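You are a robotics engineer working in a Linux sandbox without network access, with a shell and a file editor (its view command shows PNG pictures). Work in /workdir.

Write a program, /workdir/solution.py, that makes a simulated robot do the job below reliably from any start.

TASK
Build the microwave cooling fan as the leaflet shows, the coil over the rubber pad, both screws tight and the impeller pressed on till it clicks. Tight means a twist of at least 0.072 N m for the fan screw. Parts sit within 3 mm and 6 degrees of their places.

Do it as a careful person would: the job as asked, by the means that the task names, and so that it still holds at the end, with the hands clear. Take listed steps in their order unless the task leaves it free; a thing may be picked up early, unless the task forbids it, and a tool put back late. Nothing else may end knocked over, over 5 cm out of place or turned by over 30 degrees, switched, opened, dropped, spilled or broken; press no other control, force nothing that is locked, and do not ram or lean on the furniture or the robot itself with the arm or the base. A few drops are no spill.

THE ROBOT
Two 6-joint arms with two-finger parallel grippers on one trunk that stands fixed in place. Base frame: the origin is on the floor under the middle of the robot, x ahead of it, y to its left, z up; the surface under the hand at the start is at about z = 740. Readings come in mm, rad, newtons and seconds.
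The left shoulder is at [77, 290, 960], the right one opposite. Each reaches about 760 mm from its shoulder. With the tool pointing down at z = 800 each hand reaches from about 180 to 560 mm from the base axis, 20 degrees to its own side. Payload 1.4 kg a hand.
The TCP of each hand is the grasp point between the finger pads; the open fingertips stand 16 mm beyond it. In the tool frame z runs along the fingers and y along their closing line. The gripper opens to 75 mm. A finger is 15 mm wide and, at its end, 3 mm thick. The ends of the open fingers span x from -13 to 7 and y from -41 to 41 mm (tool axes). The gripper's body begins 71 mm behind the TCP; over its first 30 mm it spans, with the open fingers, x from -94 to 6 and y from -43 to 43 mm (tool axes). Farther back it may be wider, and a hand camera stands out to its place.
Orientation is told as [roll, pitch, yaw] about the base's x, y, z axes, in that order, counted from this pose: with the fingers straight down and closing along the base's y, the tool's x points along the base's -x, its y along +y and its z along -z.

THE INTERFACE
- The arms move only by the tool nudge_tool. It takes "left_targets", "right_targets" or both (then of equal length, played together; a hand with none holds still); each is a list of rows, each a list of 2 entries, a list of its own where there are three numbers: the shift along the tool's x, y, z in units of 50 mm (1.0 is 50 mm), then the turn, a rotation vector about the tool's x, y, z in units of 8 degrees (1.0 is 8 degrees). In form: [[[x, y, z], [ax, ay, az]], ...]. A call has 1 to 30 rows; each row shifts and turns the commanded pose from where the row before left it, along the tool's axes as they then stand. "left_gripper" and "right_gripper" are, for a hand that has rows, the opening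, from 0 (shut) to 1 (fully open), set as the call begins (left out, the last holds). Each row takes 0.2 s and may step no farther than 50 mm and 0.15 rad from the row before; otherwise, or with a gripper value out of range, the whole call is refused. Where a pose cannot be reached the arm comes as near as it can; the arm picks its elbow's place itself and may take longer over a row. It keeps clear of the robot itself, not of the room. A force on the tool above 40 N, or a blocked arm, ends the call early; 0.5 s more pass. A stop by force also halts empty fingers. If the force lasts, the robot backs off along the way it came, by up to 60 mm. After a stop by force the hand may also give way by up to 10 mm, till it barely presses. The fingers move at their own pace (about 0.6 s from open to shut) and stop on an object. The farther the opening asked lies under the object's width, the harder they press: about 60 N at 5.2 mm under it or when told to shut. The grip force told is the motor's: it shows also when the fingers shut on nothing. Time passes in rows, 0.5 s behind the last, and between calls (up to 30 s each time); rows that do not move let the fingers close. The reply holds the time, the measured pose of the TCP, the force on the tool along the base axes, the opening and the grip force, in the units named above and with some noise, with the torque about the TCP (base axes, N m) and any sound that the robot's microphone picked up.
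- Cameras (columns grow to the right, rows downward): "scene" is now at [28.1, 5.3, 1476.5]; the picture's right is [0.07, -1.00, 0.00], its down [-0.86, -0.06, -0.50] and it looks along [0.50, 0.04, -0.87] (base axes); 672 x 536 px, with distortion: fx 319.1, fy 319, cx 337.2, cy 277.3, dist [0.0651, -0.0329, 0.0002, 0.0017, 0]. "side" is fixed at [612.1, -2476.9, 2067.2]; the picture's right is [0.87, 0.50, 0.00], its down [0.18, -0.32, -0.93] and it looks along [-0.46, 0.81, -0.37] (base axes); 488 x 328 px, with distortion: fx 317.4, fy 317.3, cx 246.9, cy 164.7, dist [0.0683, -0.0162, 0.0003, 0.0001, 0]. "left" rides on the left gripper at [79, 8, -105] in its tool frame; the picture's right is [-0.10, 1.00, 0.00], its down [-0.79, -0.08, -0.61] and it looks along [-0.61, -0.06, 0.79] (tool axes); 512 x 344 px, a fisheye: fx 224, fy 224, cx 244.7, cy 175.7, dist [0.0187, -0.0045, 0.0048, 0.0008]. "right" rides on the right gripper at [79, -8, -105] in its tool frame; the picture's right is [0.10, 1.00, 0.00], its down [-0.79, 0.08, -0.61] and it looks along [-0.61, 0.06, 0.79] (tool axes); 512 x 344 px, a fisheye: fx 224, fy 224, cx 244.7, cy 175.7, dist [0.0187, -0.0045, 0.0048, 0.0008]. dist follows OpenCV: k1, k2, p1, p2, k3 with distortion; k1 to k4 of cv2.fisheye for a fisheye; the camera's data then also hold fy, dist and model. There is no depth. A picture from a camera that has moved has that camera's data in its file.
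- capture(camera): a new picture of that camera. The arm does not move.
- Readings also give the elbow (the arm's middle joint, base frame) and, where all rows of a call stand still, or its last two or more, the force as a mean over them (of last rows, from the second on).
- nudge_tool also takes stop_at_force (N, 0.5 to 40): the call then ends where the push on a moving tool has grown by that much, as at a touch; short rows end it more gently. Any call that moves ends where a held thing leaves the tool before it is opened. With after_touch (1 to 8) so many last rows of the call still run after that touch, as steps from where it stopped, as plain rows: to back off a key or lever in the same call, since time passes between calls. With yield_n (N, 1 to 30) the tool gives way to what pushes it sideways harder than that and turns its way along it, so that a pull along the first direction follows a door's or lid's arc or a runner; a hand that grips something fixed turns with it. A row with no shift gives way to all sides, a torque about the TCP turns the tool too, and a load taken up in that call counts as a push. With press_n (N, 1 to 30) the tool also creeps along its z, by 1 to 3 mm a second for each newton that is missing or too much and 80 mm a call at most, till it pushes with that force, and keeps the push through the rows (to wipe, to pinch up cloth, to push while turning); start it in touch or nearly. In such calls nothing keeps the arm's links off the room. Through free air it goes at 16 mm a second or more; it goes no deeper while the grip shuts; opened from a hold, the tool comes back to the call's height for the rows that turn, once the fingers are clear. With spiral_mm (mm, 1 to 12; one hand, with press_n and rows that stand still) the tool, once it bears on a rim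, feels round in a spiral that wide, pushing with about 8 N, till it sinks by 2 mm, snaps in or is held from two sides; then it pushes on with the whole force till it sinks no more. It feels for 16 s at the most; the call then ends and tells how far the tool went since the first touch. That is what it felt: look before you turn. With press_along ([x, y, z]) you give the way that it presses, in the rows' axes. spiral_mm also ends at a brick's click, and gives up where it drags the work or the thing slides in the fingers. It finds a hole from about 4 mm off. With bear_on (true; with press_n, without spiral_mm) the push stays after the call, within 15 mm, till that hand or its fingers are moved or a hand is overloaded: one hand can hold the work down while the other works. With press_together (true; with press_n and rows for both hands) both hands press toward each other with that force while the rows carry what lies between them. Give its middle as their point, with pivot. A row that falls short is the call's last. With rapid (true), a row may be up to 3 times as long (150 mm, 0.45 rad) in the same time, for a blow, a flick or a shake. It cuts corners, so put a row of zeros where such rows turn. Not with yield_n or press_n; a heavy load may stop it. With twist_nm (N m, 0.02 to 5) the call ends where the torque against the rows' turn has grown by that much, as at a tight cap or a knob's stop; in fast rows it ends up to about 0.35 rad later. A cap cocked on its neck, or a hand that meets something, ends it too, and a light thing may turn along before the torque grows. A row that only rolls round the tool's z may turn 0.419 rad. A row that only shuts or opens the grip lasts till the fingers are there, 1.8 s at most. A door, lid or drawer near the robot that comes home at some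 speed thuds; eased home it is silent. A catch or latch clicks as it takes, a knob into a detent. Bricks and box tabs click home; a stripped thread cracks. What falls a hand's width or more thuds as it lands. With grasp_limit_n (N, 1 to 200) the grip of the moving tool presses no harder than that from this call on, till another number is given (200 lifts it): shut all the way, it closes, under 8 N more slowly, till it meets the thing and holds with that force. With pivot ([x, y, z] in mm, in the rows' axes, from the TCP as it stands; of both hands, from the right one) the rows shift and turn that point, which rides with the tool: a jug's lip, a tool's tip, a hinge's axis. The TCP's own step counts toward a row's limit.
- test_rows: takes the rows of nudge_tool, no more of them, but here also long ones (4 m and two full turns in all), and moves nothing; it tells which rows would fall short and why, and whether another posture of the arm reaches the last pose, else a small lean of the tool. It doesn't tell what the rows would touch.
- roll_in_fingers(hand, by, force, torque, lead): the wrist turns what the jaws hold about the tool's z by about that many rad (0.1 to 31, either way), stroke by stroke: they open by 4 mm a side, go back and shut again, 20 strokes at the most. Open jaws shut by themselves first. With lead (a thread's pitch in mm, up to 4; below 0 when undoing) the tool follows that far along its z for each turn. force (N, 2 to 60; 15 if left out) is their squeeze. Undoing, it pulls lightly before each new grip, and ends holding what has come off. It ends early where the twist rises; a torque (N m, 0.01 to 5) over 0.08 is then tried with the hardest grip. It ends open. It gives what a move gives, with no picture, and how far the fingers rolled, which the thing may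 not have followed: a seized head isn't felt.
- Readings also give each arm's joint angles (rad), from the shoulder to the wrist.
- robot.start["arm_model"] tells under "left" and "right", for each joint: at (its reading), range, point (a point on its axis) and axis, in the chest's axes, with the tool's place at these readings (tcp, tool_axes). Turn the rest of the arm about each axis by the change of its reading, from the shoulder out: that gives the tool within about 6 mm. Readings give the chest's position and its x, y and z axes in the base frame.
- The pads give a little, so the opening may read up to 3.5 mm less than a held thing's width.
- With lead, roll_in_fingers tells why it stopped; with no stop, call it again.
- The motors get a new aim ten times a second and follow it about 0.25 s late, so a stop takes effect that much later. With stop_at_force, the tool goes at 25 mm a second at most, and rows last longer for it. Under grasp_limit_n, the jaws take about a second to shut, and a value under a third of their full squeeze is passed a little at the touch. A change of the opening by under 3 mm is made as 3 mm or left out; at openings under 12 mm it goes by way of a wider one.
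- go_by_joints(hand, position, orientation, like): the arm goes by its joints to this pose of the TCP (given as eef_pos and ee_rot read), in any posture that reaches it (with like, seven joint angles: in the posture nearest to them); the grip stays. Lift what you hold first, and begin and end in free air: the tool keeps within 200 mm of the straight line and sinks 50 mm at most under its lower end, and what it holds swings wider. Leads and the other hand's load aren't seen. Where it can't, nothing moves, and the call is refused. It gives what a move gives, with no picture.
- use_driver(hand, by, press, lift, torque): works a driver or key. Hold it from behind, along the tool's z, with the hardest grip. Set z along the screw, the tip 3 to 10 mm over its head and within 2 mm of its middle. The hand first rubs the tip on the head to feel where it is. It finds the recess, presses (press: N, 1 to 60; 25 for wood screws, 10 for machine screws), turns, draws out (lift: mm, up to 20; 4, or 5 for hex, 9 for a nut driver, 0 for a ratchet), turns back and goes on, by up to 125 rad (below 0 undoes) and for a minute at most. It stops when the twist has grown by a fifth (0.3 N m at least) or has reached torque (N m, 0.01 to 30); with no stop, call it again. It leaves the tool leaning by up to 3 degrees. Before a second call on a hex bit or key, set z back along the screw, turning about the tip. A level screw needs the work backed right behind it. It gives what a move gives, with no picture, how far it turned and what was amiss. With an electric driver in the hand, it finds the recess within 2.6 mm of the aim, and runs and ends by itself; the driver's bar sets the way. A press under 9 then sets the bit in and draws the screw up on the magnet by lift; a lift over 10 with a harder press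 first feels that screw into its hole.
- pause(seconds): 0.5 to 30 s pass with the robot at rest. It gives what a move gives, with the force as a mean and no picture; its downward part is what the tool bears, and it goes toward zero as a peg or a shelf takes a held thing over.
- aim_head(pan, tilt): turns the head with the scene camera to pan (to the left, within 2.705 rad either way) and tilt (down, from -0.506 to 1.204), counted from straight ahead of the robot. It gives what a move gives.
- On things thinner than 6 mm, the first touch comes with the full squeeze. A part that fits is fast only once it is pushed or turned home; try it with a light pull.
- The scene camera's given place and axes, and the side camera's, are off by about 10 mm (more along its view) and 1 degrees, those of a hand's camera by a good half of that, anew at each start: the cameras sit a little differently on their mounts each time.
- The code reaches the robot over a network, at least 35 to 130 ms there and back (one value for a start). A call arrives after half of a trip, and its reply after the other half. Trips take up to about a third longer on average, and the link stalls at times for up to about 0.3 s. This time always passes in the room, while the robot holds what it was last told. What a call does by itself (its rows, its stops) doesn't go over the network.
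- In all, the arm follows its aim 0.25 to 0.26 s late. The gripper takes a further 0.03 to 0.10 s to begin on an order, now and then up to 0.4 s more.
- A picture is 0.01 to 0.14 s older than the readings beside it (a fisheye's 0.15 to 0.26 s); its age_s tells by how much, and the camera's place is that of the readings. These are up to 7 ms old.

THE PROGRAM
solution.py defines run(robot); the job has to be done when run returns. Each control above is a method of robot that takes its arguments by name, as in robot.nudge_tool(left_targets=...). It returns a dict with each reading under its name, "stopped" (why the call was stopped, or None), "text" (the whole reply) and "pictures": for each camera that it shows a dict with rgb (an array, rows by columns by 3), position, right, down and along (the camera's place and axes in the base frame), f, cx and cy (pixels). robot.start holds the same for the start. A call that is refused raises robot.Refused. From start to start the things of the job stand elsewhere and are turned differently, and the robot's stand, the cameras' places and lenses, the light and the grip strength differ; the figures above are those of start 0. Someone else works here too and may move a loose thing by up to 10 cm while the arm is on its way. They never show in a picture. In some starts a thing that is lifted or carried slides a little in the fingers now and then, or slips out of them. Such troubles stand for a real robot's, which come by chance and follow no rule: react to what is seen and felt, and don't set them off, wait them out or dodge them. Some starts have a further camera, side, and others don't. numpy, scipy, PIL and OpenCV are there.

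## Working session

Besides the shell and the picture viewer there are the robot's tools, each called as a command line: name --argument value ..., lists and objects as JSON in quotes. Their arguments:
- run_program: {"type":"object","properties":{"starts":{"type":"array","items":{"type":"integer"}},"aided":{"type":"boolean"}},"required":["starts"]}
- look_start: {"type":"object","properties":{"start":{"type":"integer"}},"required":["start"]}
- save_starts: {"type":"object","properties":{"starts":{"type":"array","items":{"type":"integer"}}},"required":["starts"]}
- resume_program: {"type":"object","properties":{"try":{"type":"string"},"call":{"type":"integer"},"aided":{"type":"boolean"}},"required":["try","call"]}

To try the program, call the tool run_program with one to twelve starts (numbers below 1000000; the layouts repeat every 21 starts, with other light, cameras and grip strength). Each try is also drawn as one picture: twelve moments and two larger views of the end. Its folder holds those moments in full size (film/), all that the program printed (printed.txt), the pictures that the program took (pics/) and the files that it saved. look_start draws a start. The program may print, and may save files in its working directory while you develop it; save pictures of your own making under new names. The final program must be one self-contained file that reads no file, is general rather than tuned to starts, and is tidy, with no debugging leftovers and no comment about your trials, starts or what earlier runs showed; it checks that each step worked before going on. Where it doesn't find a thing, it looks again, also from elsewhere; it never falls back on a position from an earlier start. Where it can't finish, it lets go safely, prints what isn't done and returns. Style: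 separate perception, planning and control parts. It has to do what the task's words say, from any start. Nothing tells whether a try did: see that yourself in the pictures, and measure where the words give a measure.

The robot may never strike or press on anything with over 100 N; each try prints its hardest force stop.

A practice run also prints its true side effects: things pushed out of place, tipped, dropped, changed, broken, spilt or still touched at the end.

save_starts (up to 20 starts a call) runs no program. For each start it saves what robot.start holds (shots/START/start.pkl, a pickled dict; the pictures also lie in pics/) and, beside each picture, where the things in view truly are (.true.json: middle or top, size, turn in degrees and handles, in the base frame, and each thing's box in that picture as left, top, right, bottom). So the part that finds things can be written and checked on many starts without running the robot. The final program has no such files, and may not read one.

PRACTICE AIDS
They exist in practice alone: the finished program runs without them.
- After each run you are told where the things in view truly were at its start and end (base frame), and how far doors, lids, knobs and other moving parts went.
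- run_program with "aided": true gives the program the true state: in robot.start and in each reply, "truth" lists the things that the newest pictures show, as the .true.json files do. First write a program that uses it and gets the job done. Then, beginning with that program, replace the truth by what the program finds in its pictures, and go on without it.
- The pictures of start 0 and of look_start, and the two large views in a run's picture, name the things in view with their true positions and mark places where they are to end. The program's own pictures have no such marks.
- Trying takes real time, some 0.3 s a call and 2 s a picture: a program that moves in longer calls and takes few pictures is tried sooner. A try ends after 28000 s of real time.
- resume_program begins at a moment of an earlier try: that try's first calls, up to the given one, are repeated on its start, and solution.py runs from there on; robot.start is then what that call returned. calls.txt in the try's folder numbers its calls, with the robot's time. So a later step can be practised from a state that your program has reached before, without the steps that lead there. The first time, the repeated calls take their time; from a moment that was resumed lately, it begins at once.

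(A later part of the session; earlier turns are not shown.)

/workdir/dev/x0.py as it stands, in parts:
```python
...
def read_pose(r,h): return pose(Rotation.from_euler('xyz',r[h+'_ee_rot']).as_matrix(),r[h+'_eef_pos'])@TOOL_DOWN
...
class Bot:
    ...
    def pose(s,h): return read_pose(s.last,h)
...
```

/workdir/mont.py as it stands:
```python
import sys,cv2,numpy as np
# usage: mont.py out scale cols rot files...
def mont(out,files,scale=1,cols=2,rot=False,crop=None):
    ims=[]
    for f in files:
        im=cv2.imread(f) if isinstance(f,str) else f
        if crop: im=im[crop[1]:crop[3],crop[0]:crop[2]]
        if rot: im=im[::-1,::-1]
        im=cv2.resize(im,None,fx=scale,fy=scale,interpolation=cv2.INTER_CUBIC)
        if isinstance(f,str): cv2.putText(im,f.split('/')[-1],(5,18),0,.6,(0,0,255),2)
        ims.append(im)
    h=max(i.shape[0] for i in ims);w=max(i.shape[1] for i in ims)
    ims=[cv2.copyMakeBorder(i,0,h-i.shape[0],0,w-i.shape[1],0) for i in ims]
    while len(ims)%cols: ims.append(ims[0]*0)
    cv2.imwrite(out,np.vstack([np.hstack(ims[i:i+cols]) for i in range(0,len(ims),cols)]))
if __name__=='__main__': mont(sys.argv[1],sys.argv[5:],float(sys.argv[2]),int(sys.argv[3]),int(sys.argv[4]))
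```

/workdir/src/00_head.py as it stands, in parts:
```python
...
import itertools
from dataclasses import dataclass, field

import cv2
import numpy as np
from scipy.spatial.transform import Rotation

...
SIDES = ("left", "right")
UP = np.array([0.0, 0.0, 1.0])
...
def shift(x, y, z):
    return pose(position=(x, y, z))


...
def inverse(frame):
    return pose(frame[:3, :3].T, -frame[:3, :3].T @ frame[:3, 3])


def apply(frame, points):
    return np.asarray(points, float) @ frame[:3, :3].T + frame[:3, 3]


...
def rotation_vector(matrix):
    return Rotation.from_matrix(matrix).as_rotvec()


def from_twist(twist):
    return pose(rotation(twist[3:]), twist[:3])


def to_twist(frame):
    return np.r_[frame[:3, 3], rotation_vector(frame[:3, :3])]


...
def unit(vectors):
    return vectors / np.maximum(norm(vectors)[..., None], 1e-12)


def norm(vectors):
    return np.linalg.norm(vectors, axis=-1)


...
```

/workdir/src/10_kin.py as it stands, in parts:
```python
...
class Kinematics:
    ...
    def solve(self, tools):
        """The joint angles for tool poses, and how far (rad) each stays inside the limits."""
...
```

View /workdir/v/a.png

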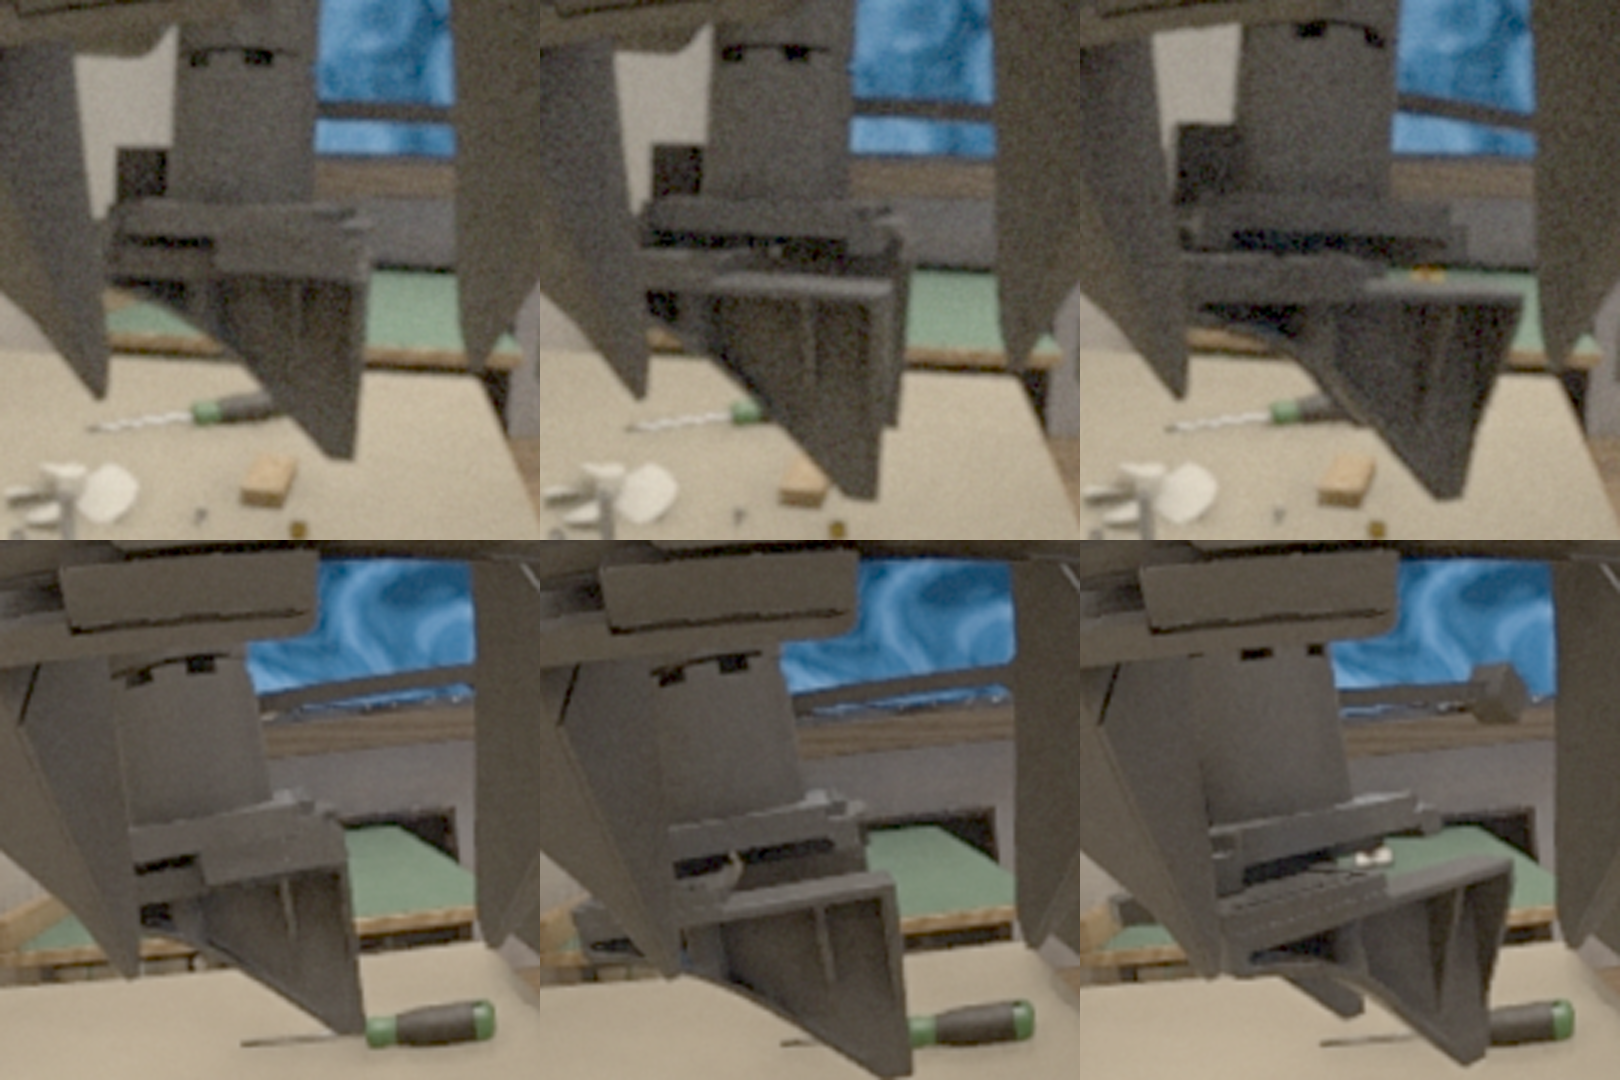

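```bash
cd /workdir && cat > t.py <<'EOF'
import pickle,glob
for f in('src/00_head','src/10_kin','dev/x0'): exec(open(f'{f}.py').read())
from mont import mont
ims=[]
log=pickle.load(open('runs/008_start1/log.pkl','rb')); P=[r for r in log if 'pic' in r]
for r in (P[5],P[7],P[9]):
    im=r['pic']['rgb'][:,:,::-1][120:344,80:440]; ims.append((255*(im/255.)**.55).astype(np.uint8))
log=pickle.load(open('runs/008_start11/log.pkl','rb')); P=[r for r in log if 'pic' in r]
for r in (P[0],):
    im=r['pic']['rgb'][:,:,::-1][120:344,60:420]; ims.append((255*(im/255.)**.55).astype(np.uint8))
mont('v/a.png',ims,2.6,2)
for s in range(6):
  st=pickle.load(open(f'shots/{s}/start.pkl','rb'))
  for h in SIDES:
    p=st['pictures'][h]; C=pose(np.array([p['right'],p['down'],p['along']]).T,p['position']); M=inverse(read_pose(st,h))@C
    print(s,h,M[:3,3],rotation_vector(M[:3,:3]).round(3).tolist(),p['f'],p['fy'],p['cx'],p['cy'],p['dist'],st[h+'_gripper_width'])
EOF
python t.py
```

```text
0 left [  80.06    7.   -105.09] [-0.498, -0.55, 1.602] 224.0 224.0 244.7 175.7 [ 0.02 -0.    0.    0.  ] 75.1
0 right [  78.41   -8.17 -104.06] [-0.534, -0.486, 1.414] 224.0 224.0 244.7 175.7 [ 0.02 -0.    0.    0.  ] 75.1
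1 left [  79.55    8.87 -105.35] [-0.496, -0.545, 1.602] 224.0 224.0 244.7 175.7 [ 0.02 -0.    0.    0.  ] 75.1
1 right [  80.27   -7.84 -103.98] [-0.534, -0.481, 1.416] 224.0 224.0 244.7 175.7 [ 0.02 -0.    0.    0.  ] 75.1
2 left [  79.4     6.86 -105.  ] [-0.496, -0.546, 1.602] 224.0 224.0 244.7 175.7 [ 0.02 -0.    0.    0.  ] 74.9
2 right [  77.98   -8.04 -104.22] [-0.533, -0.484, 1.416] 224.0 224.0 244.7 175.7 [ 0.02 -0.    0.    0.  ] 74.9
3 left [  79.35    8.54 -105.22] [-0.498, -0.548, 1.603] 224.0 224.0 244.7 175.7 [ 0.02 -0.    0.    0.  ] 75.0
3 right [  79.86   -7.41 -104.26] [-0.535, -0.485, 1.416] 224.0 224.0 244.7 175.7 [ 0.02 -0.    0.    0.  ] 75.0
4 left [  78.41    7.58 -105.23] [-0.496, -0.546, 1.603] 224.0 224.0 244.7 175.7 [ 0.02 -0.    0.    0.  ] 75.0
4 right [  78.89   -6.87 -104.2 ] [-0.534, -0.484, 1.419] 224.0 224.0 244.7 175.7 [ 0.02 -0.    0.    0.  ] 75.0
5 left [  79.15    7.02 -105.05] [-0.499, -0.547, 1.602] 224.0 224.0 244.7 175.7 [ 0.02 -0.    0.    0.  ] 75.0
5 right [  77.79   -7.99 -104.36] [-0.535, -0.482, 1.416] 224.0 224.0 244.7 175.7 [ 0.02 -0.    0.    0.  ] 75.0
```

View /workdir/v/a.png

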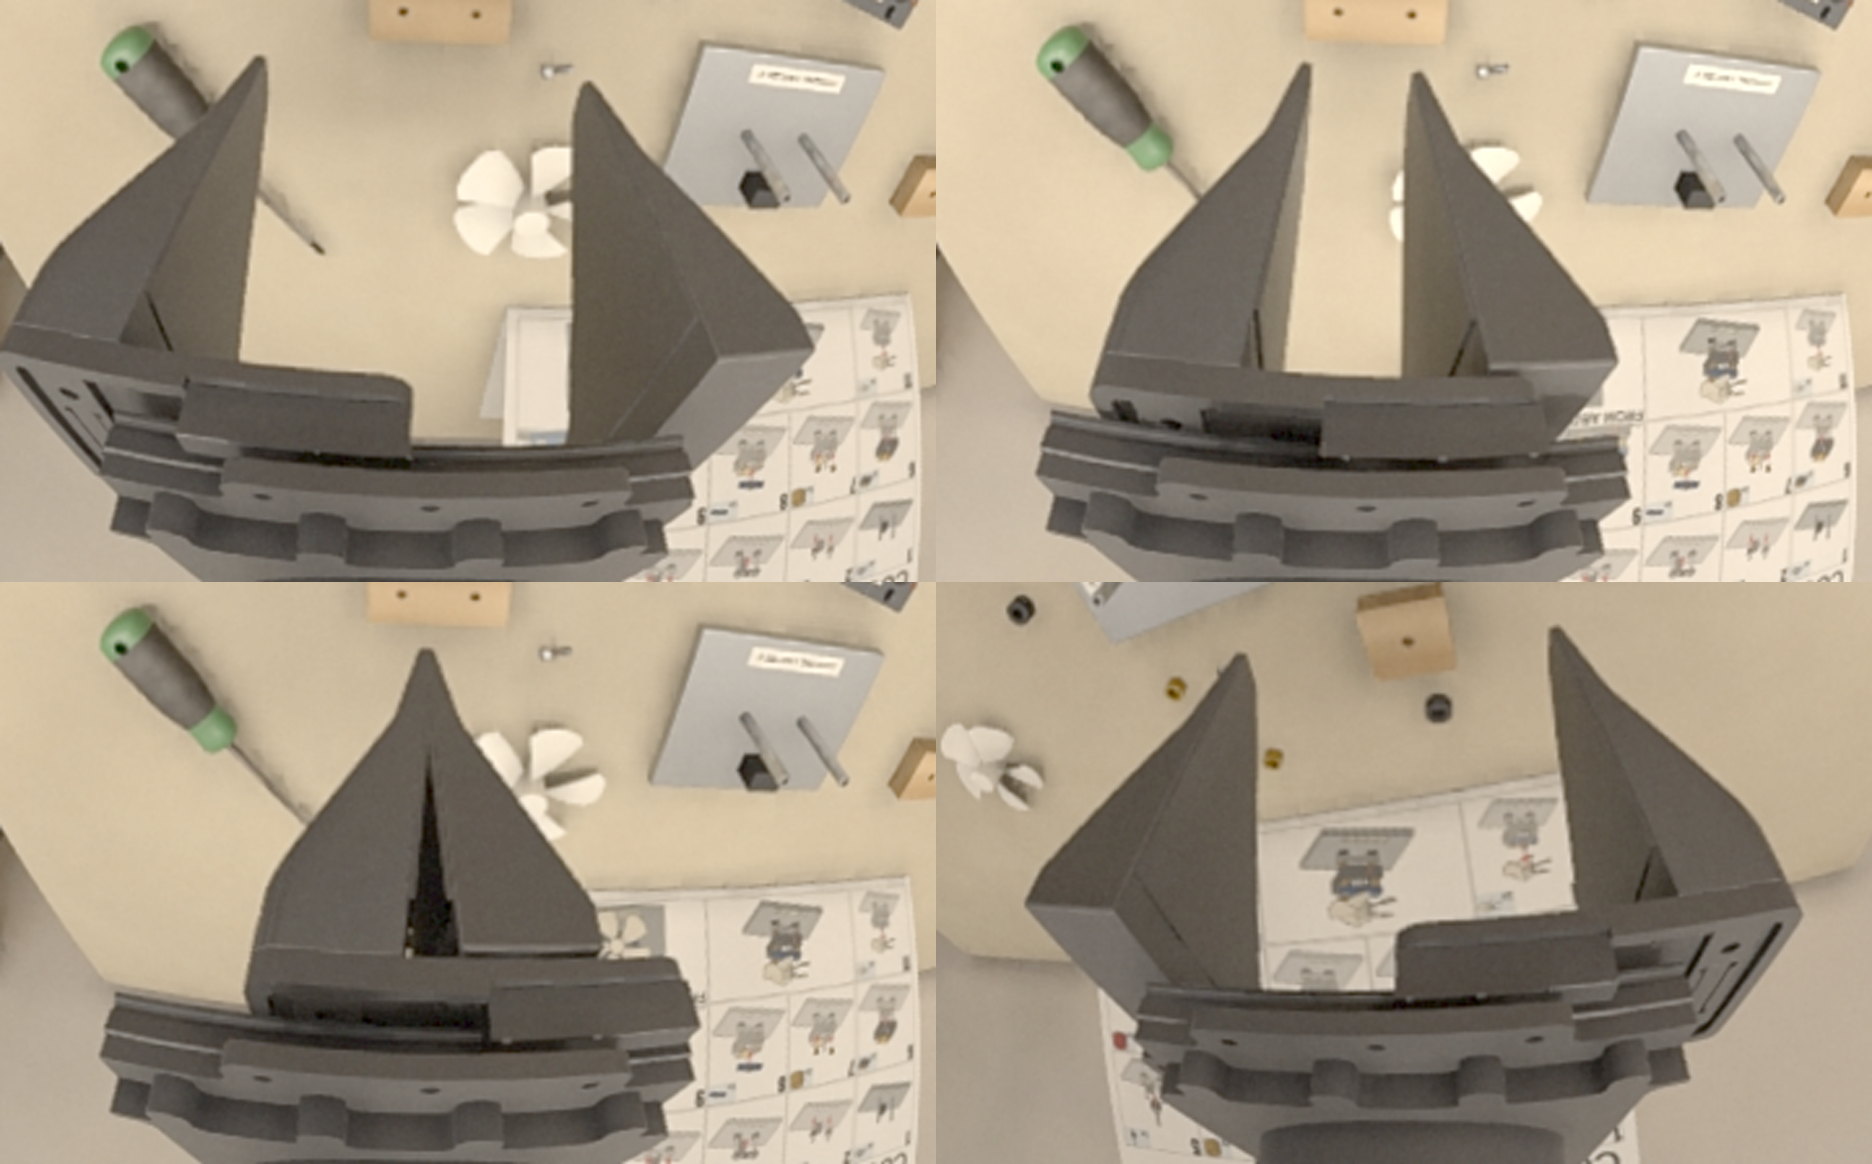

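```bash
cd /workdir && cat > t.py <<'EOF'
import pickle,glob
for f in('src/00_head','src/10_kin','dev/x0'): exec(open(f'{f}.py').read())
from mont import mont
def proj(p,X):
    r=np.maximum(np.hypot(X[...,0],X[...,1]),1e-9); t=np.arctan2(r,X[...,2]); t2=t*t; k=p['dist']
    d=t*(1+t2*(k[0]+t2*(k[1]+t2*(k[2]+t2*k[3])))); return X[...,:2]*(d/r)[...,None]*224+[p['cx'],p['cy']]
for run,h,i0 in(('runs/008_start1','right',5),('runs/008_start11','right',5),('runs/008_start11','left',0)):
    log=pickle.load(open(run+'/log.pkl','rb')); I=[i for i,r in enumerate(log) if 'pic' in r][i0:i0+5]
    phis=np.radians(np.r_[31:38:.5,38:72:2]); ts=np.arange(-1.2,1.2,.001); E=[]
    for i in I:
        p=log[i]['pic']; rep=log[i-1]['reply']; C=inverse(read_pose(rep,h))@pose(np.array([p['right'],p['down'],p['along']]).T,p['position']); w=rep[h+'_gripper_width']
        D=np.stack(np.broadcast_arrays(-np.sin(phis)[:,None],ts[None],np.cos(phis)[:,None]),-1); px=proj(p,D@C[:3,:3]).astype(np.float32)
        g=cv2.remap(p['rgb'].astype(np.float32).mean(2),px[...,0],px[...,1],cv2.INTER_CUBIC)
        e=np.full((len(phis),4),np.nan)
        for a,row in enumerate(g):
            th=.5*(np.percentile(row[400:-400],85)+25); dark=row<th
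            rho=min(79/np.sin(phis[a]),150)
            for k,sg in enumerate((-1,1)):
                c=int(((sg*(w/2+1.5+max(0,phis[a]-.6)*12)-C[1,3])/rho+1.2)*1000); near=np.flatnonzero(dark[c-25:c+25])
                if not len(near): continue
                c+=near[np.abs(near-25).argmin()]-25; lo=hi=c
                while lo>0 and dark[lo]: lo-=1
                while hi<len(ts)-1 and dark[hi]: hi+=1
                e[a,2*k:2*k+2]=ts[lo],ts[hi]
        E.append((w,e))
    print(run,h,C[:3,3])
    W=np.array([w for w,e in E]); A=np.array([e for w,e in E])
    for a,ph in enumerate(phis):
        out=[]
        for k,sg,n in((0,-1,4),(3,1,4),(1,-1,3),(2,1,3)):
            t=A[:n,a,k]
            if np.isnan(t).any(): out.append(' '*26); continue
            c=np.polyfit(sg*W[:n]/2,t,1); rho=1/c[0]; res=np.abs(np.polyval(c,sg*W[:n]/2)-t).max()*rho
            out.append('%6.1f %6.1f %6.1f (%3.1f)'%(C[0,3]-rho*np.sin(ph),c[1]*rho+C[1,3],C[2,3]+rho*np.cos(ph),res) if res<.6 else ' '*26)
        if ''.join(out).strip(): print('%4.1f'%np.degrees(ph),'|'.join(out))
EOF
python t.py
```

```text
runs/008_start1 right [  80.22   -7.77 -104.07]
31.0   12.5   -5.3    8.6 (0.1)|  13.5    2.0    7.0 (0.0)|  10.0   -1.7   12.8 (0.0)|   9.2   -1.4   14.1 (0.0)
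31.5   12.6   -5.7    6.2 (0.1)|  13.1    2.5    5.4 (0.1)|   8.2   -1.8   13.4 (0.0)|   7.4   -1.1   14.8 (0.1)
32.0   12.3   -6.1    4.6 (0.1)|  13.1    2.8    3.3 (0.1)|   7.2   -1.7   12.9 (0.1)|   5.6   -1.0   15.3 (0.0)
32.5   12.6   -6.4    2.1 (0.1)|  13.1    3.3    1.3 (0.2)|   5.4   -1.8   13.4 (0.0)|   5.0   -1.4   14.0 (0.1)
33.0   12.7   -6.7   -0.1 (0.1)|  13.0    3.7   -0.5 (0.0)|   3.9   -1.9   13.4 (0.0)|   3.5   -1.4   14.1 (0.0)
33.5   12.6   -7.1   -1.9 (0.0)|  13.5    3.9   -3.3 (0.1)|   2.5   -1.9   13.3 (0.0)|   2.1   -1.4   13.9 (0.1)
34.0   12.8   -7.3   -4.1 (0.1)|  13.4    4.3   -4.9 (0.1)|   1.5   -1.9   12.6 (0.0)|   0.6   -1.1   13.9 (0.1)
34.5                           |  13.0    4.8   -6.2 (0.1)|   0.5   -1.8   11.9 (0.1)|  -0.4   -1.1   13.2 (0.1)
35.0                           |  13.3    5.0   -8.6 (0.1)|  -1.4   -2.1   12.6 (0.0)|  -1.4   -1.1   12.5 (0.1)
35.5                           |  13.2    5.4  -10.1 (0.1)|  -2.5   -2.1   11.8 (0.0)|  -1.9   -1.2   11.1 (0.1)
36.0                           |  13.4    5.7  -12.1 (0.1)|  -3.0   -2.1   10.5 (0.0)|  -3.0   -1.2   10.5 (0.1)
36.5                           |  13.6    5.9  -14.1 (0.1)|  -3.5   -1.9    9.1 (0.0)|  -4.0   -1.2    9.7 (0.0)
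37.0                           |                          |  -3.6   -1.8    7.1 (0.1)|  -3.1   -1.5    6.5 (0.2)
37.5                           |                          |  -4.1   -1.7    5.9 (0.0)|  -3.6   -1.8    5.2 (0.2)
38.0                           |  15.4    7.1  -21.1 (0.2)|  -6.4   -2.0    6.9 (0.0)|  -4.5   -1.8    4.4 (0.3)
40.0                           |  12.9   11.0  -23.8 (0.3)|  -9.7   -2.0    3.1 (0.2)| -10.9   -0.5    4.5 (0.2)
42.0   12.9  -15.2  -29.3 (0.1)|  13.9   12.7  -30.4 (0.2)| -14.0   -2.2    0.6 (0.0)|                          
44.0                           |  14.2   14.6  -35.7 (0.1)| -16.6   -2.2   -3.8 (0.1)| -16.0   -0.5   -4.4 (0.1)
46.0   12.1  -19.7  -38.3 (0.3)|  13.8   16.8  -40.0 (0.0)| -18.9   -2.3   -8.4 (0.1)| -19.9   -0.2   -7.4 (0.2)
48.0   13.0  -20.9  -43.6 (0.1)|  13.9   18.6  -44.4 (0.1)| -21.3   -2.1  -12.6 (0.6)| -22.2   -0.3  -11.8 (0.0)
50.0   12.8  -22.7  -47.5 (0.1)|  14.2   20.1  -48.7 (0.1)| -24.7   -2.5  -16.0 (0.1)| -25.4    0.0  -15.5 (0.0)
52.0   12.6  -24.1  -51.3 (0.0)|  14.2   21.9  -52.5 (0.1)| -27.3   -2.5  -20.1 (0.0)| -28.9    0.4  -18.8 (0.1)
54.0   12.0  -25.2  -54.5 (0.1)|  13.5   23.9  -55.6 (0.1)| -30.7   -2.8  -23.5 (0.1)| -31.7    0.5  -22.7 (0.3)
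56.0   11.3  -25.6  -57.6 (0.0)|  14.3   23.6  -59.6 (0.3)| -34.0   -3.0  -27.0 (0.0)| -37.2    1.3  -24.9 (0.1)
58.0                           |  13.6   24.1  -62.5 (0.1)| -38.5   -3.4  -29.9 (0.1)| -40.5    1.5  -28.6 (0.0)
60.0                           |   9.1   24.7  -63.0 (0.0)| -40.5   -3.3  -34.4 (0.1)| -42.5    1.4  -33.2 (0.2)
70.0                           |                          |3015.2 -1750.7 -1172.3 (-7.0)|                          
runs/008_start11 right [  79.14   -8.62 -104.43]
33.0    4.6   -5.4   10.4 (0.3)|                          |   2.4   -3.4   13.7 (0.4)|                          
33.5    4.1   -5.9    9.0 (0.2)|   4.7    0.5    8.0 (0.0)|   2.4   -2.5   11.5 (0.1)|   4.1   -2.8    9.0 (0.0)
34.0    4.3   -6.3    6.5 (0.2)|   4.9    0.9    5.6 (0.2)|   0.5   -2.7   12.1 (0.1)|   1.4   -2.3   10.9 (0.1)
34.5    4.7   -6.6    3.9 (0.2)|   5.0    1.2    3.4 (0.0)|  -0.9   -2.7   12.0 (0.1)|   0.1   -2.4   10.6 (0.1)
35.0    4.6   -6.9    2.0 (0.2)|   4.6    1.7    2.0 (0.1)|  -2.0   -2.6   11.4 (0.1)|  -1.0   -2.6   10.0 (0.0)
35.5    4.6   -7.3    0.0 (0.1)|   3.9    2.3    1.1 (0.1)|  -3.9   -2.7   11.9 (0.1)|  -2.5   -2.6   10.0 (0.1)
36.0    4.5   -7.7   -1.7 (0.1)|   4.1    2.6   -1.2 (0.1)|  -5.3   -2.7   11.8 (0.1)|  -4.8   -2.5   11.1 (0.0)
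36.5    4.2   -8.1   -3.1 (0.1)|   5.0    2.7   -4.3 (0.1)|  -7.3   -2.8   12.4 (0.2)|  -7.2   -2.1   12.3 (0.0)
37.0    4.3   -8.4   -5.1 (0.2)|                          |  -8.5   -2.9   11.8 (0.3)|  -6.3   -2.6    9.0 (0.0)
37.5    4.5   -8.6   -7.1 (0.1)|   5.5    3.3   -8.5 (0.2)|  -8.4   -2.8    9.7 (0.3)|  -6.0   -3.0    6.5 (0.1)
38.0    4.5   -9.0   -8.9 (0.1)|                          |  -9.4   -2.7    8.9 (0.2)|  -7.4   -2.8    6.3 (0.0)
40.0    4.7  -10.1  -15.7 (0.2)|   4.0    5.2  -14.9 (0.1)| -13.3   -3.0    5.7 (0.2)| -14.3   -2.1    6.9 (0.2)
42.0    5.6  -12.2  -22.8 (0.2)|   4.8    7.3  -21.9 (0.4)| -17.6   -3.2    3.0 (0.1)| -14.8   -2.6   -0.1 (0.2)
44.0    5.3  -14.7  -28.0 (0.1)|   3.9    9.8  -26.6 (0.3)| -19.6   -3.0   -2.1 (0.2)| -16.8   -3.0   -5.1 (0.1)
46.0    5.2  -16.9  -33.0 (0.2)|   4.6   11.7  -32.5 (0.1)| -23.7   -3.4   -5.1 (0.1)| -20.3   -2.8   -8.4 (0.0)
48.0    5.2  -19.0  -37.8 (0.2)|   4.4   13.9  -37.2 (0.3)| -26.5   -3.5   -9.3 (0.2)| -24.8   -2.4  -10.8 (0.2)
50.0    5.3  -20.9  -42.5 (0.1)|   4.2   16.1  -41.5 (0.1)| -29.2   -3.7  -13.5 (0.2)| -27.3   -2.3  -15.1 (0.0)
52.0    5.2  -22.7  -46.7 (0.1)|   4.9   17.4  -46.4 (0.1)| -32.3   -3.9  -17.3 (0.2)| -31.6   -1.8  -17.9 (0.0)
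54.0    5.3  -24.4  -50.8 (0.2)|   3.8   19.9  -49.7 (0.2)| -34.7   -3.9  -21.7 (0.3)| -34.5   -1.7  -21.9 (0.1)
56.0    5.1  -25.7  -54.5 (0.1)|   4.1   21.2  -53.8 (0.2)| -38.8   -4.3  -24.9 (0.3)| -38.6   -1.3  -25.0 (0.0)
58.0    4.1  -26.9  -57.5 (0.1)|   4.1   22.7  -57.5 (0.0)| -42.2   -4.6  -28.6 (0.2)| -42.6   -1.0  -28.3 (0.0)
60.0    3.8  -27.1  -60.9 (0.2)|   4.3   22.9  -61.2 (0.2)| -45.4   -4.7  -32.5 (0.2)| -47.4   -0.6  -31.4 (0.1)
62.0    3.9  -27.1  -64.4 (0.1)|   4.3   22.9  -64.6 (0.2)| -47.8   -4.9  -36.9 (0.2)| -48.5   -0.9  -36.6 (0.1)
64.0    3.2  -27.4  -67.4 (0.1)|                          |                          |                          
66.0    3.4  -27.4  -70.7 (0.2)|                          |                          |                          
70.0                           |                          | 226.4  -59.8 -158.0 (-2.9)|                          
runs/008_start11 left [  79.93    7.56 -105.12]
31.0                           |  11.1    0.7    9.5 (0.2)|                          |   6.3   -4.9   17.5 (0.2)
31.5                           |  11.2    1.0    7.0 (0.2)|                          |   4.4   -4.8   18.2 (0.2)
32.0                           |  11.2    1.4    4.9 (0.2)|                          |   2.9   -4.7   18.1 (0.1)
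32.5   13.4  -10.5   -0.6 (0.2)|  11.4    1.7    2.5 (0.3)|   3.2   -3.9   15.4 (0.0)|   2.2   -4.8   16.8 (0.2)
33.0   13.8  -10.6   -3.3 (0.0)|  11.6    2.0    0.1 (0.1)|   1.7   -4.2   15.4 (0.1)|   0.7   -4.7   16.9 (0.3)
33.5   14.0  -10.8   -5.5 (0.1)|  11.4    2.3   -1.5 (0.1)|   1.0   -4.1   14.1 (0.1)|   0.5   -4.8   14.9 (0.4)
34.0   13.4  -11.4   -6.5 (0.1)|  11.5    2.7   -3.7 (0.2)|  -0.0   -4.2   13.4 (0.1)|  -0.5   -4.7   14.1 (0.3)
34.5   13.7  -11.6   -8.8 (0.2)|  12.0    2.9   -6.2 (0.2)|  -0.2   -3.9   11.5 (0.2)|  -1.0   -4.8   12.7 (0.1)
35.0   13.6  -12.2  -10.3 (0.2)|  11.8    3.3   -7.9 (0.2)|  -2.1   -4.4   12.0 (0.1)|                          
35.5   13.5  -12.9  -12.0 (0.2)|  11.5    3.9   -9.2 (0.2)|  -3.1   -4.4   11.3 (0.2)|                          
36.0   13.8  -13.4  -14.1 (0.2)|  11.7    4.6  -11.2 (0.2)|  -3.7   -4.3    9.9 (0.2)|                          
36.5   13.6  -14.2  -15.5 (0.1)|  11.5    5.4  -12.6 (0.3)|  -4.6   -4.3    9.1 (0.1)|                          
37.0   13.8  -14.7  -17.4 (0.2)|  11.5    6.0  -14.4 (0.2)|  -5.6   -4.4    8.4 (0.2)|                          
37.5   13.4  -15.5  -18.5 (0.3)|  11.7    6.7  -16.1 (0.2)|  -6.1   -4.2    7.0 (0.1)|                          
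38.0                           |  11.2    7.4  -17.2 (0.2)|  -7.1   -4.2    6.2 (0.1)|  -8.1   -4.7    7.5 (0.1)
40.0                           |  11.6    9.8  -23.7 (0.2)| -10.4   -4.4    2.6 (0.1)| -11.4   -4.6    3.7 (0.1)
42.0   13.6  -20.7  -31.4 (0.2)|  11.6   12.0  -29.2 (0.1)| -13.6   -4.6   -1.3 (0.0)| -15.7   -4.4    1.1 (0.1)
44.0   13.9  -22.6  -36.7 (0.1)|  11.3   14.2  -34.0 (0.2)| -16.6   -4.7   -5.2 (0.1)| -17.8   -4.3   -3.9 (0.2)
46.0   14.0  -24.4  -41.4 (0.2)|  11.1   16.3  -38.6 (0.4)| -21.3   -5.6   -7.4 (0.2)| -21.1   -4.0   -7.5 (0.0)
48.0   13.9  -26.4  -45.6 (0.1)|  11.4   17.9  -43.4 (0.1)|                          | -26.2   -3.6   -9.5 (0.0)
50.0   13.3  -28.5  -49.2 (0.4)|  11.0   19.2  -47.3 (0.1)| -25.0   -4.8  -17.1 (0.2)| -30.2   -3.2  -12.7 (0.2)
52.0   13.4  -29.3  -53.1 (0.2)|  10.3   20.1  -50.7 (0.1)|                          | -32.1   -3.4  -17.6 (0.2)
54.0   13.7  -28.8  -57.0 (0.2)|  10.1   20.2  -54.4 (0.2)| -33.9   -6.3  -22.4 (0.2)| -36.5   -3.0  -20.6 (0.3)
56.0   11.7  -29.3  -59.1 (0.2)|   9.8   20.3  -57.8 (0.1)| -36.7   -6.4  -26.5 (0.2)| -41.4   -2.7  -23.3 (0.3)
58.0                           |   9.8   20.2  -61.3 (0.1)|                          |                          
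60.0                           |   9.4   20.4  -64.4 (0.1)|                          |                          
62.0                           |   5.9   20.7  -65.8 (0.1)|                          |                          
64.0                           |                          | 903.5 -323.8 -506.8 (-10.0)|                          
66.0                           |                          | 237.8  -41.9 -175.4 (-6.9)| 632.3  359.8 -351.1 (-6.4)
68.0                           |                          |                          |23007.1 15026.5 -9368.3 (-6.8)
70.0                           |                          |                          |74618.9 47339.4 -27235.1 (-157.2)
```

```bash
cd /workdir
cat > src/20_shapes.py <<'EOF'

# ======================================================================
# Shapes
# ======================================================================

class Shape:
    """A rigid thing as a camera or a finger meets it: sampled edges and solid pieces."""

    def __init__(self, spacing=2.0):
        self.spacing = spacing
        self.points = np.empty((0, 3))
        self.tangents = np.empty((0, 3))
        self.blocks = []
        self.cylinders = []

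    def _add_edge(self, points, tangents):
        self.points = np.vstack([self.points, points])
        self.tangents = np.vstack([self.tangents, np.broadcast_to(tangents, points.shape)])

    def line(self, *corners):
        corners = np.array(corners, float)
        for start, end in zip(corners, corners[1:]):
            self._add_edge(between(start, end, self.spacing), unit(end - start))
        return self

    def circle(self, x, y, z, radius, arc=(0, 2 * np.pi)):
        angles = between(*np.array(arc)[:, None], min(self.spacing / radius, 0.5))[:, 0]
        across = np.c_[np.cos(angles), np.sin(angles), 0 * angles]
        self._add_edge(radius * across + (x, y, z), np.cross(UP, across))
        return self

    def rectangle(self, xs, ys, z, rounding=0.0):
        (x0, x1), (y0, y1), r = xs, ys, rounding
        for y in ys:
            self.line((x0 + r, y, z), (x1 - r, y, z))
        for x in xs:
            self.line((x, y0 + r, z), (x, y1 - r, z))
        return self

    def block(self, corners):
        """A convex solid without edges of its own."""
        self.blocks.append(np.unique(ConvexHull(corners).equations.round(6), axis=0))
        return self

    def box(self, xs, ys, zs, rounding=0.0):
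        self.block(list(itertools.product(xs, ys, zs)))
        self.rectangle(xs, ys, zs[0], rounding).rectangle(xs, ys, zs[1], rounding)
        if not rounding:
            for x, y in itertools.product(xs, ys):
                self.line((x, y, zs[0]), (x, y, zs[1]))
        return self

    def cylinder(self, x, y, zs, radius, hole=0.0):
        self.cylinders.append((x, y, *zs, radius))
        self.circle(x, y, zs[0], radius).circle(x, y, zs[1], radius)
        return self.circle(x, y, zs[1], hole) if hole else self

    def joined(self, other, offset):
        """This shape together with another one that is shifted by the offset."""
        out = Shape(self.spacing)
        out._add_edge(self.points, self.tangents)
        out._add_edge(other.points + offset, other.tangents)
        out.blocks = self.blocks + [np.c_[b[:, :3], b[:, 3] - b[:, :3] @ offset] for b in other.blocks]
        move = np.array([*offset, offset[2], 0.0])
        out.cylinders = self.cylinders + [tuple(c + move) for c in other.cylinders]
        return out

    def edges(self, eye):
        """Points and tangents of all edges, with the cylinders' outlines as seen from the eye."""
        points = [self.points]
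        for x, y, low, high, radius in self.cylinders:
            toward = eye[:2] - (x, y)
            spread = np.arccos(radius / max(norm(toward), 1.01 * radius))
            for angle in np.arctan2(toward[1], toward[0]) + np.array([-spread, spread]):
                side = (x + radius * np.cos(angle), y + radius * np.sin(angle))
                points.append(between(np.r_[side, low], np.r_[side, high], self.spacing))
        points = np.vstack(points)
        return points, np.vstack([self.tangents, np.tile(UP, (len(points) - len(self.points), 1))])

    def hides(self, eye, points, grown=-0.15):
        """Which points a solid hides from the eye."""
        ways = eye - points
        ways[np.abs(ways) < 1e-9] = 1e-9
        hidden = np.zeros(len(points), bool)
        for planes in self.blocks:
            rate = ways @ planes[:, :3].T + 1e-12
            cross = (grown - planes[:, 3] - points @ planes[:, :3].T) / rate
            hidden |= np.where(rate < 0, cross, 0).max(1, initial=0) < np.where(rate > 0, cross, 1).min(1, initial=1)
        flat = (ways[:, :2] ** 2).sum(1)
        for x, y, low, high, radius in self.cylinders:
            offsets = points[:, :2] - (x, y)
            middle = -(offsets * ways[:, :2]).sum(1) / flat
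            half = np.sqrt(np.maximum(middle ** 2 - ((offsets ** 2).sum(1) - (radius + grown) ** 2) / flat, 0))
            ends = np.sort((np.array([low - grown, high + grown]) - points[:, 2:]) / ways[:, 2:], axis=1)
            hidden |= (np.maximum(np.maximum(middle - half, ends[:, 0]), 0)
                       < np.minimum(np.minimum(middle + half, ends[:, 1]), 1))
        return hidden

    def distance(self, points):
        """A lower bound of each point's distance from the solids; below zero inside them."""
        out = np.full(points.shape[:-1], np.inf)
        for planes in self.blocks:
            out = np.minimum(out, (points @ planes[:, :3].T + planes[:, 3]).max(-1))
        for x, y, low, high, radius in self.cylinders:
            along = np.maximum(low - points[..., 2], points[..., 2] - high)
            out = np.minimum(out, np.maximum(np.hypot(points[..., 0] - x, points[..., 1] - y) - radius, along))
        return out


def between(start, end, spacing):
    count = max(1, int(round(norm(end - start) / spacing)))
    return start + (np.arange(count)[:, None] + 0.5) / count * (end - start)

EOF
cat > src/30_picture.py <<'EOF'

# ======================================================================
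# Perception: pictures and edge fits
# ======================================================================

class Picture:
    """One picture of a hand's fisheye camera, with the arm's state when it was taken."""

    RIM = 246
    BORDER = 3

    def __init__(self, data, arm):
        self.arm, self.stance, self.opening = arm, arm.stance, arm.opening
        self.rgb = data["rgb"]
        self.size = np.array(self.rgb.shape[1::-1])
        self.focal = np.array([data["f"], data["fy"]])
        self.centre = np.array([data["cx"], data["cy"]])
        self.distortion = np.r_[np.asarray(data["dist"])[::-1], 1.0]

    @property
    def tool(self):
        return self.arm.calibration.tool(self.stance)

    @property
    def camera(self):
        return self.tool @ self.arm.calibration.mount

    @cached_property
    def smooth(self):
        return cv2.GaussianBlur(self.rgb.astype(np.float32), (0, 0), 0.6)

    def project(self, points):
        """Pixels of points given in the camera's frame."""
        off_axis = np.maximum(np.hypot(points[..., 0], points[..., 1]), 1e-9)
        angle = np.arctan2(off_axis, points[..., 2])
        scale = angle * np.polyval(self.distortion, angle ** 2) / off_axis
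        return points[..., :2] * scale[..., None] * self.focal + self.centre

    def rays(self, pixels):
        """Unit directions, in the camera's frame, in which pixels look."""
        flat = (np.asarray(pixels, float) - self.centre) / self.focal
        angle = bent = np.maximum(norm(flat), 1e-9)
        for _ in range(6):
            angle = bent / np.polyval(self.distortion, angle ** 2)
        return np.concatenate([flat * (np.sin(angle) / bent)[..., None], np.cos(angle)[..., None]], -1)

    def inside(self, pixels):
        return ((pixels > self.BORDER).all(-1) & (pixels < self.size - 1 - self.BORDER).all(-1)
                & (norm(pixels - self.centre) < self.RIM))

    def find_edges(self, pixels, normals, reach):
        """How far along each normal the nearest strong edge lies, and its contrast."""
        steps = np.arange(-reach - 1, reach + 1.01, 0.5)
        lines = (pixels[:, None] + steps[:, None] * normals[:, None]).astype(np.float32)
        profiles = cv2.remap(self.smooth, lines, None, cv2.INTER_CUBIC, borderMode=cv2.BORDER_REPLICATE)
        slopes, steps = norm(profiles[:, 2:] - profiles[:, :-2]), steps[2:-2]
        before, here, after = slopes[:, :-2], slopes[:, 1:-1], slopes[:, 2:]
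        merit = np.sqrt(here) * np.exp(-(steps / reach) ** 2) * (here >= before) * (here > after)
        best = np.arange(len(pixels)), merit.argmax(1)
        bend = np.minimum(before[best] - 2 * here[best] + after[best], -1e-6)
        contrast = here[best] * (merit[best] > 0)
        return steps[best[1]] + np.clip(0.25 * (before[best] - after[best]) / bend, -0.5, 0.5), contrast


@dataclass
class Sight:
    """A shape in a picture. The camera and the screens, which may hide it, share one frame."""

    picture: Picture
    shape: Shape
    camera: np.ndarray
    screens: list = field(default_factory=list)

    def edges(self, frame):
        """The visible edge points of the shape at this pose, with their pixels and normals."""
        to_camera = inverse(self.camera) @ frame
        eye = inverse(to_camera)[:3, 3]
        points, tangents = self.shape.edges(eye)
        pixels = self.picture.project(apply(to_camera, points))
        shown = self.picture.inside(pixels) & ~self.shape.hides(eye, points)
        for shape, place in self.screens:
            back = inverse(place)
            shown[shown] = ~shape.hides(apply(back, self.camera[:3, 3]), apply(back @ frame, points[shown]), 0.6)
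        along = self.picture.project(apply(to_camera, points + 0.1 * tangents)) - pixels
        return points[shown], pixels[shown], unit(along[shown])[:, ::-1] * (1, -1)

    def linearised(self, frame, reach):
        """How the edges move with a twist of the pose, how far off they are, and their weights."""
        points, pixels, normals = self.edges(frame)
        if not len(points):
            return np.empty((0, 6)), np.empty(0), np.empty(0)
        to_camera = inverse(self.camera) @ frame
        nearby = self.picture.project(apply(to_camera, points + 0.01 * np.eye(3)[:, None]))
        slopes = ((nearby - pixels) * normals).sum(-1).T / 0.01
        offsets, contrast = self.picture.find_edges(pixels, normals, reach)
        return np.c_[slopes, np.cross(points, slopes)], offsets, contrast ** 2 / (contrast ** 2 + 30)


@dataclass
class Fit:
    frame: np.ndarray
    covariance: np.ndarray
    quality: float
    count: int


def fit_pose(sights, frame, spread, reaches=(4, 3, 2, 2, 1.5, 1.5), expected=None):
    """Moves a shape onto its edges. The spread bounds the twist away from the expected pose."""
    expected = frame if expected is None else expected
    prior = np.diag(1 / np.asarray(spread, float) ** 2)
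    for reach in reaches:
        slopes, offsets, strength = map(np.concatenate, zip(*(s.linearised(frame, reach) for s in sights)))
        drift, step = to_twist(inverse(expected) @ frame), np.zeros(6)
        for tolerance in np.maximum(0.35, reach * np.array([0.5, 0.3, 0.22, 0.17])):
            weights = strength / (1 + ((offsets - slopes @ step) / tolerance) ** 2) ** 2 / (3 * tolerance ** 2)
            information = slopes.T @ (slopes * weights[:, None]) + prior
            step = np.linalg.solve(information, slopes.T @ (weights * offsets) - prior @ drift)
        frame = frame @ from_twist(step)
    agreement = strength * np.exp(-((offsets - slopes @ step) / 0.8) ** 2)
    return Fit(frame, np.linalg.inv(information), agreement.sum() / max(len(agreement), 8), len(agreement))

EOF
python - <<'EOF'
s=open('/workdir/src/00_head.py').read()
s=s.replace("from dataclasses import dataclass, field\n","from dataclasses import dataclass, field\nfrom functools import cached_property, lru_cache\n").replace("from scipy.spatial.transform","from scipy.spatial import ConvexHull\nfrom scipy.spatial.transform")
open('/workdir/src/00_head.py','w').write(s)
EOF
cat > dev/tools.py <<'EOF'
import pickle,glob,sys,time
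from types import SimpleNamespace as NS
from mont import mont
np.set_printoptions(precision=2,suppress=True,linewidth=170)
def draw(items,scale=4,pad=12,size=None,gamma=.7,flip=True):
    """items: (sight, frame)"""
    pts=[s.edges(M)[1:] for s,M in items]; rgb=items[0][0].picture.rgb
    A=np.vstack([p for p,_ in pts]+[np.empty((0,2))])
    if not len(A): A=np.array([[0,0],[512,344]])
    lo=np.maximum(A.min(0)-pad,0).astype(int); hi=np.minimum(A.max(0)+pad,[512,344]).astype(int)
    if size: scale=size/(hi-lo).max()
    im=cv2.resize((255*(rgb[lo[1]:hi[1],lo[0]:hi[0],::-1]/255.)**gamma).astype(np.uint8),None,fx=scale,fy=scale,interpolation=cv2.INTER_CUBIC)
    for (px,n),col in zip(pts,[(0,255,0),(255,0,255),(255,255,0),(0,0,255)]*9):
        for p,m in zip((px-lo+.5)*scale-.5,n):
            t=np.array([m[1],-m[0]])*1.5; cv2.line(im,tuple(np.rint((p-t)*8).astype(int)),tuple(np.rint((p+t)*8).astype(int)),col,1,cv2.LINE_AA,3)
    return np.ascontiguousarray(im[::-1,::-1]) if flip else im
def bundle(groups,make,d,keys,iters=4,sig=1.5,reaches=(3,2,1.5)):
    """groups: list of dict(sights=[(picture,camera,arg,screens)],frame,expected,spread); make(d,arg)->Shape"""
    d0=dict(d)
    for it in range(iters):
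        H=np.eye(len(keys))/sig**2; b=-np.array([d[k]-d0[k] for k in keys])/sig**2; Q=[]; cache={}
        def shapes(arg):
            if arg not in cache: cache[arg]=[make(d,arg)]+[make({**d,k:d[k]+1e-4},arg) for k in keys]
            return cache[arg]
        for g in groups:
            S=[Sight(p,shapes(a)[0],c,sc) for p,c,a,sc in g['sights']]; f=fit_pose(S,g['frame'],g['spread'],reaches,g['expected']); g['frame']=M=f.frame; g['fit']=f; g['S']=S; Q.append(f.quality)
            AA=[];BB=[];rr=[];ww=[]
            for s,(p,c,a,sc) in zip(S,g['sights']):
                T=inverse(c)@M; eye=inverse(T)[:3,3]; P,px,n=s.edges(M)
                if not len(P): continue
                allp=s.shape.edges(eye)[0]; idx=norm(allp[None]-P[:,None]).argmin(1)
                A=[]
                for x in shapes(a)[1:]:
                    e=x.edges(eye)[0]; A.append(((p.project(apply(T,e[idx]))-px)*n).sum(1)/1e-4 if len(e)==len(allp) else np.zeros(len(idx)))
                B,r,w=s.linearised(M,2); AA.append(np.array(A).T);BB.append(B);rr.append(r);ww.append(w/(1+(r/.7)**2)*2)
            if not AA: continue
            A,B,r,w=map(np.concatenate,(AA,BB,rr,ww)); Pr=np.diag(1/np.array(g['spread'],float)**2); dr=to_twist(inverse(g['expected'])@M)
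            Hb=np.linalg.inv(B.T@(B*w[:,None])+Pr); C=A.T@(B*w[:,None])
            H+=A.T@(A*w[:,None])-C@Hb@C.T; b+=A.T@(w*r)-C@Hb@(B.T@(w*r)-Pr@dr)
        for k,dx in zip(keys,np.linalg.solve(H,b)): d[k]+=dx
    sd=np.sqrt(np.diag(np.linalg.inv(H)))
    print('quality %.2f'%np.mean(Q),' '.join('%s=%.2f(%.2f)'%(k,d[k],s) for k,s in zip(keys,sd)))
    return d
EOF
cat > t.py <<'EOF'
for f in('src/00_head','src/10_kin','src/20_shapes','src/30_picture','dev/x0','dev/tools'): exec(open(f'{f}.py').read())
Z=[15,5,-5,-13,-20,-30,-40,-51]
d=dict(zip(['y%d'%i for i in range(8)],[2.6,4.2,5.9,7.6,10,14.3,18.5,23.3])); d.update(front=6.5,front2=6.5,back=-6,back1=-16,back2=-45,in2=.8,tip=15,sh=-58,shy=25,in0=0)
def make(d,w):
    s=Shape(2.0)
    for sg in(-1,1):
        s.line(*[(d['front']+(d['front2']-d['front'])*(15-z)/66,sg*(w/2+d['y%d'%i]),z if i else d['tip']-1) for i,z in enumerate(Z)])
        s.line((d['front'],sg*(w/2+.7),d['tip']),(d['front'],sg*(w/2+1.9),d['tip']))
        if w>30:
            s.line((d['front']-3,sg*(w/2+d['in0']),d['tip']),(d['back'],sg*(w/2+d['in0']),d['tip']),(d['back1'],sg*(w/2+d['in0']),3),(d['back2'],sg*(w/2+d['in2']),-30))
    return s
def group(pics,h):
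    S=[]
    for p,rep in pics:
        C=inverse(read_pose(rep,h))@pose(np.array([p['right'],p['down'],p['along']]).T,p['position']); C[:3,:3]=Rotation.from_matrix(C[:3,:3]).as_matrix()
        S.append((Picture(p,NS(stance=None,opening=0)),C,round(rep[h+'_gripper_width']*2)/2 if len(pics)>1 else 75.,[]))
    S=[(p,S[0][1],a,sc) for p,_,a,sc in S]
    # coarse search on translation
    p,C,a,_=S[0]; sh=make(d,a); P,px,n=Sight(p,sh,C).edges(np.eye(4))
    g=np.stack(np.meshgrid(*[np.arange(-12,12.1,1.)]*3),-1).reshape(-1,3); im=cv2.GaussianBlur(np.log(p.smooth.mean(2)+10),(0,0),1.5); gx=cv2.Sobel(im,-1,1,0); gy=cv2.Sobel(im,-1,0,1)
    q=np.clip(np.rint(p.project(apply(inverse(C),P[None,::2]+g[:,None]))).astype(int),0,[511,343]); e=np.abs(gx[q[...,1],q[...,0]]*n[::2,0]+gy[q[...,1],q[...,0]]*n[::2,1])
    return dict(sights=S,frame=shift(*g[e.mean(1).argmax()]),expected=np.eye(4),spread=[5,5,5,.009,.009,.009],h=h)
G=[]
for run in('runs/008_start1','runs/008_start11'):
    log=pickle.load(open(run+'/log.pkl','rb')); I=[i for i,r in enumerate(log) if 'pic' in r]
    for h,i0 in(('left',0),('right',5)): G.append(group([(log[i]['pic'],log[i-1]['reply']) for i in I[i0:i0+5]],h))
for s in range(40):
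    st=pickle.load(open(f'shots/{s}/start.pkl','rb'))
    for h in SIDES: G.append(group([(st['pictures'][h],st)],h))
keys=[k for k in d if k not in('sh','shy','front','tip')]
bundle(G,make,d,keys,iters=4,sig=2,reaches=(4,3,2,1.5))
for h in SIDES:
    T=np.array([to_twist(g['frame']) for g in G if g['h']==h]); T[:,3:]*=1e3; print(h,T.mean(0),T.std(0),np.abs(T).max(0))
    print(np.corrcoef(T.T).round(1))
print(np.sort([g['fit'].quality for g in G])[:20]); print(np.sqrt(np.diag(G[0]['fit'].covariance))*[1,1,1,1e3,1e3,1e3],np.sqrt(np.diag(G[9]['fit'].covariance))*[1,1,1,1e3,1e3,1e3])
mont('v/a.png',[draw([(G[i]['S'][j],G[i]['frame'])],size=800) for i,j in((1,0),(1,2),(2,0),(12,0))],1,2)
pickle.dump(d,open('finger.pkl','wb'))
EOF
time python t.py
```

```text
quality 0.92 y0=2.79(0.06) y1=4.38(0.04) y2=6.06(0.04) y3=7.64(0.06) y4=10.59(0.08) y5=14.68(0.10) y6=18.84(0.13) y7=23.21(0.15) front2=6.83(0.17) back=-4.18(0.17) back1=-15.46(0.11) back2=-45.20(0.45) in2=1.92(0.09) in0=-0.04(0.05)
left [-0.84 -0.28  0.94  1.65 -0.19  1.32] [4.86 3.62 5.67 4.25 4.61 3.74] [11.23  7.16 15.5  11.36 10.88  8.55]
[[ 1.   0.1 -0.4 -0.3  0.3  0.1]
 [ 0.1  1.  -0.3 -0.2 -0.1 -0.2]
 [-0.4 -0.3  1.  -0.1  0.1  0.2]
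 [-0.3 -0.2 -0.1  1.  -0.3 -0.5]
 [ 0.3 -0.1  0.1 -0.3  1.   0.4]
 [ 0.1 -0.2  0.2 -0.5  0.4  1. ]]
right [-0.14 -0.82  0.32  2.69 -0.58  0.22] [4.46 3.94 4.86 4.22 4.42 3.62] [ 8.98  8.44 13.77 10.87 12.32  8.93]
[[ 1.  -0.1 -0.4  0.1  0.1 -0.2]
 [-0.1  1.   0.1 -0.2 -0.1 -0.3]
 [-0.4  0.1  1.   0.1  0.  -0.3]
 [ 0.1 -0.2  0.1  1.  -0.2 -0.2]
 [ 0.1 -0.1  0.  -0.2  1.   0.1]
 [-0.2 -0.3 -0.3 -0.2  0.1  1. ]]
[0.61 0.79 0.81 0.81 0.82 0.86 0.87 0.88 0.88 0.88 0.89 0.89 0.9  0.9  0.91 0.91 0.91 0.91 0.91 0.92]
[0.09 0.04 0.16 0.99 1.96 1.48] [0.1  0.15 0.21 3.23 2.84 4.8 ]
real	0m9.369s
user	0m8.656s
sys	0m0.786s
```

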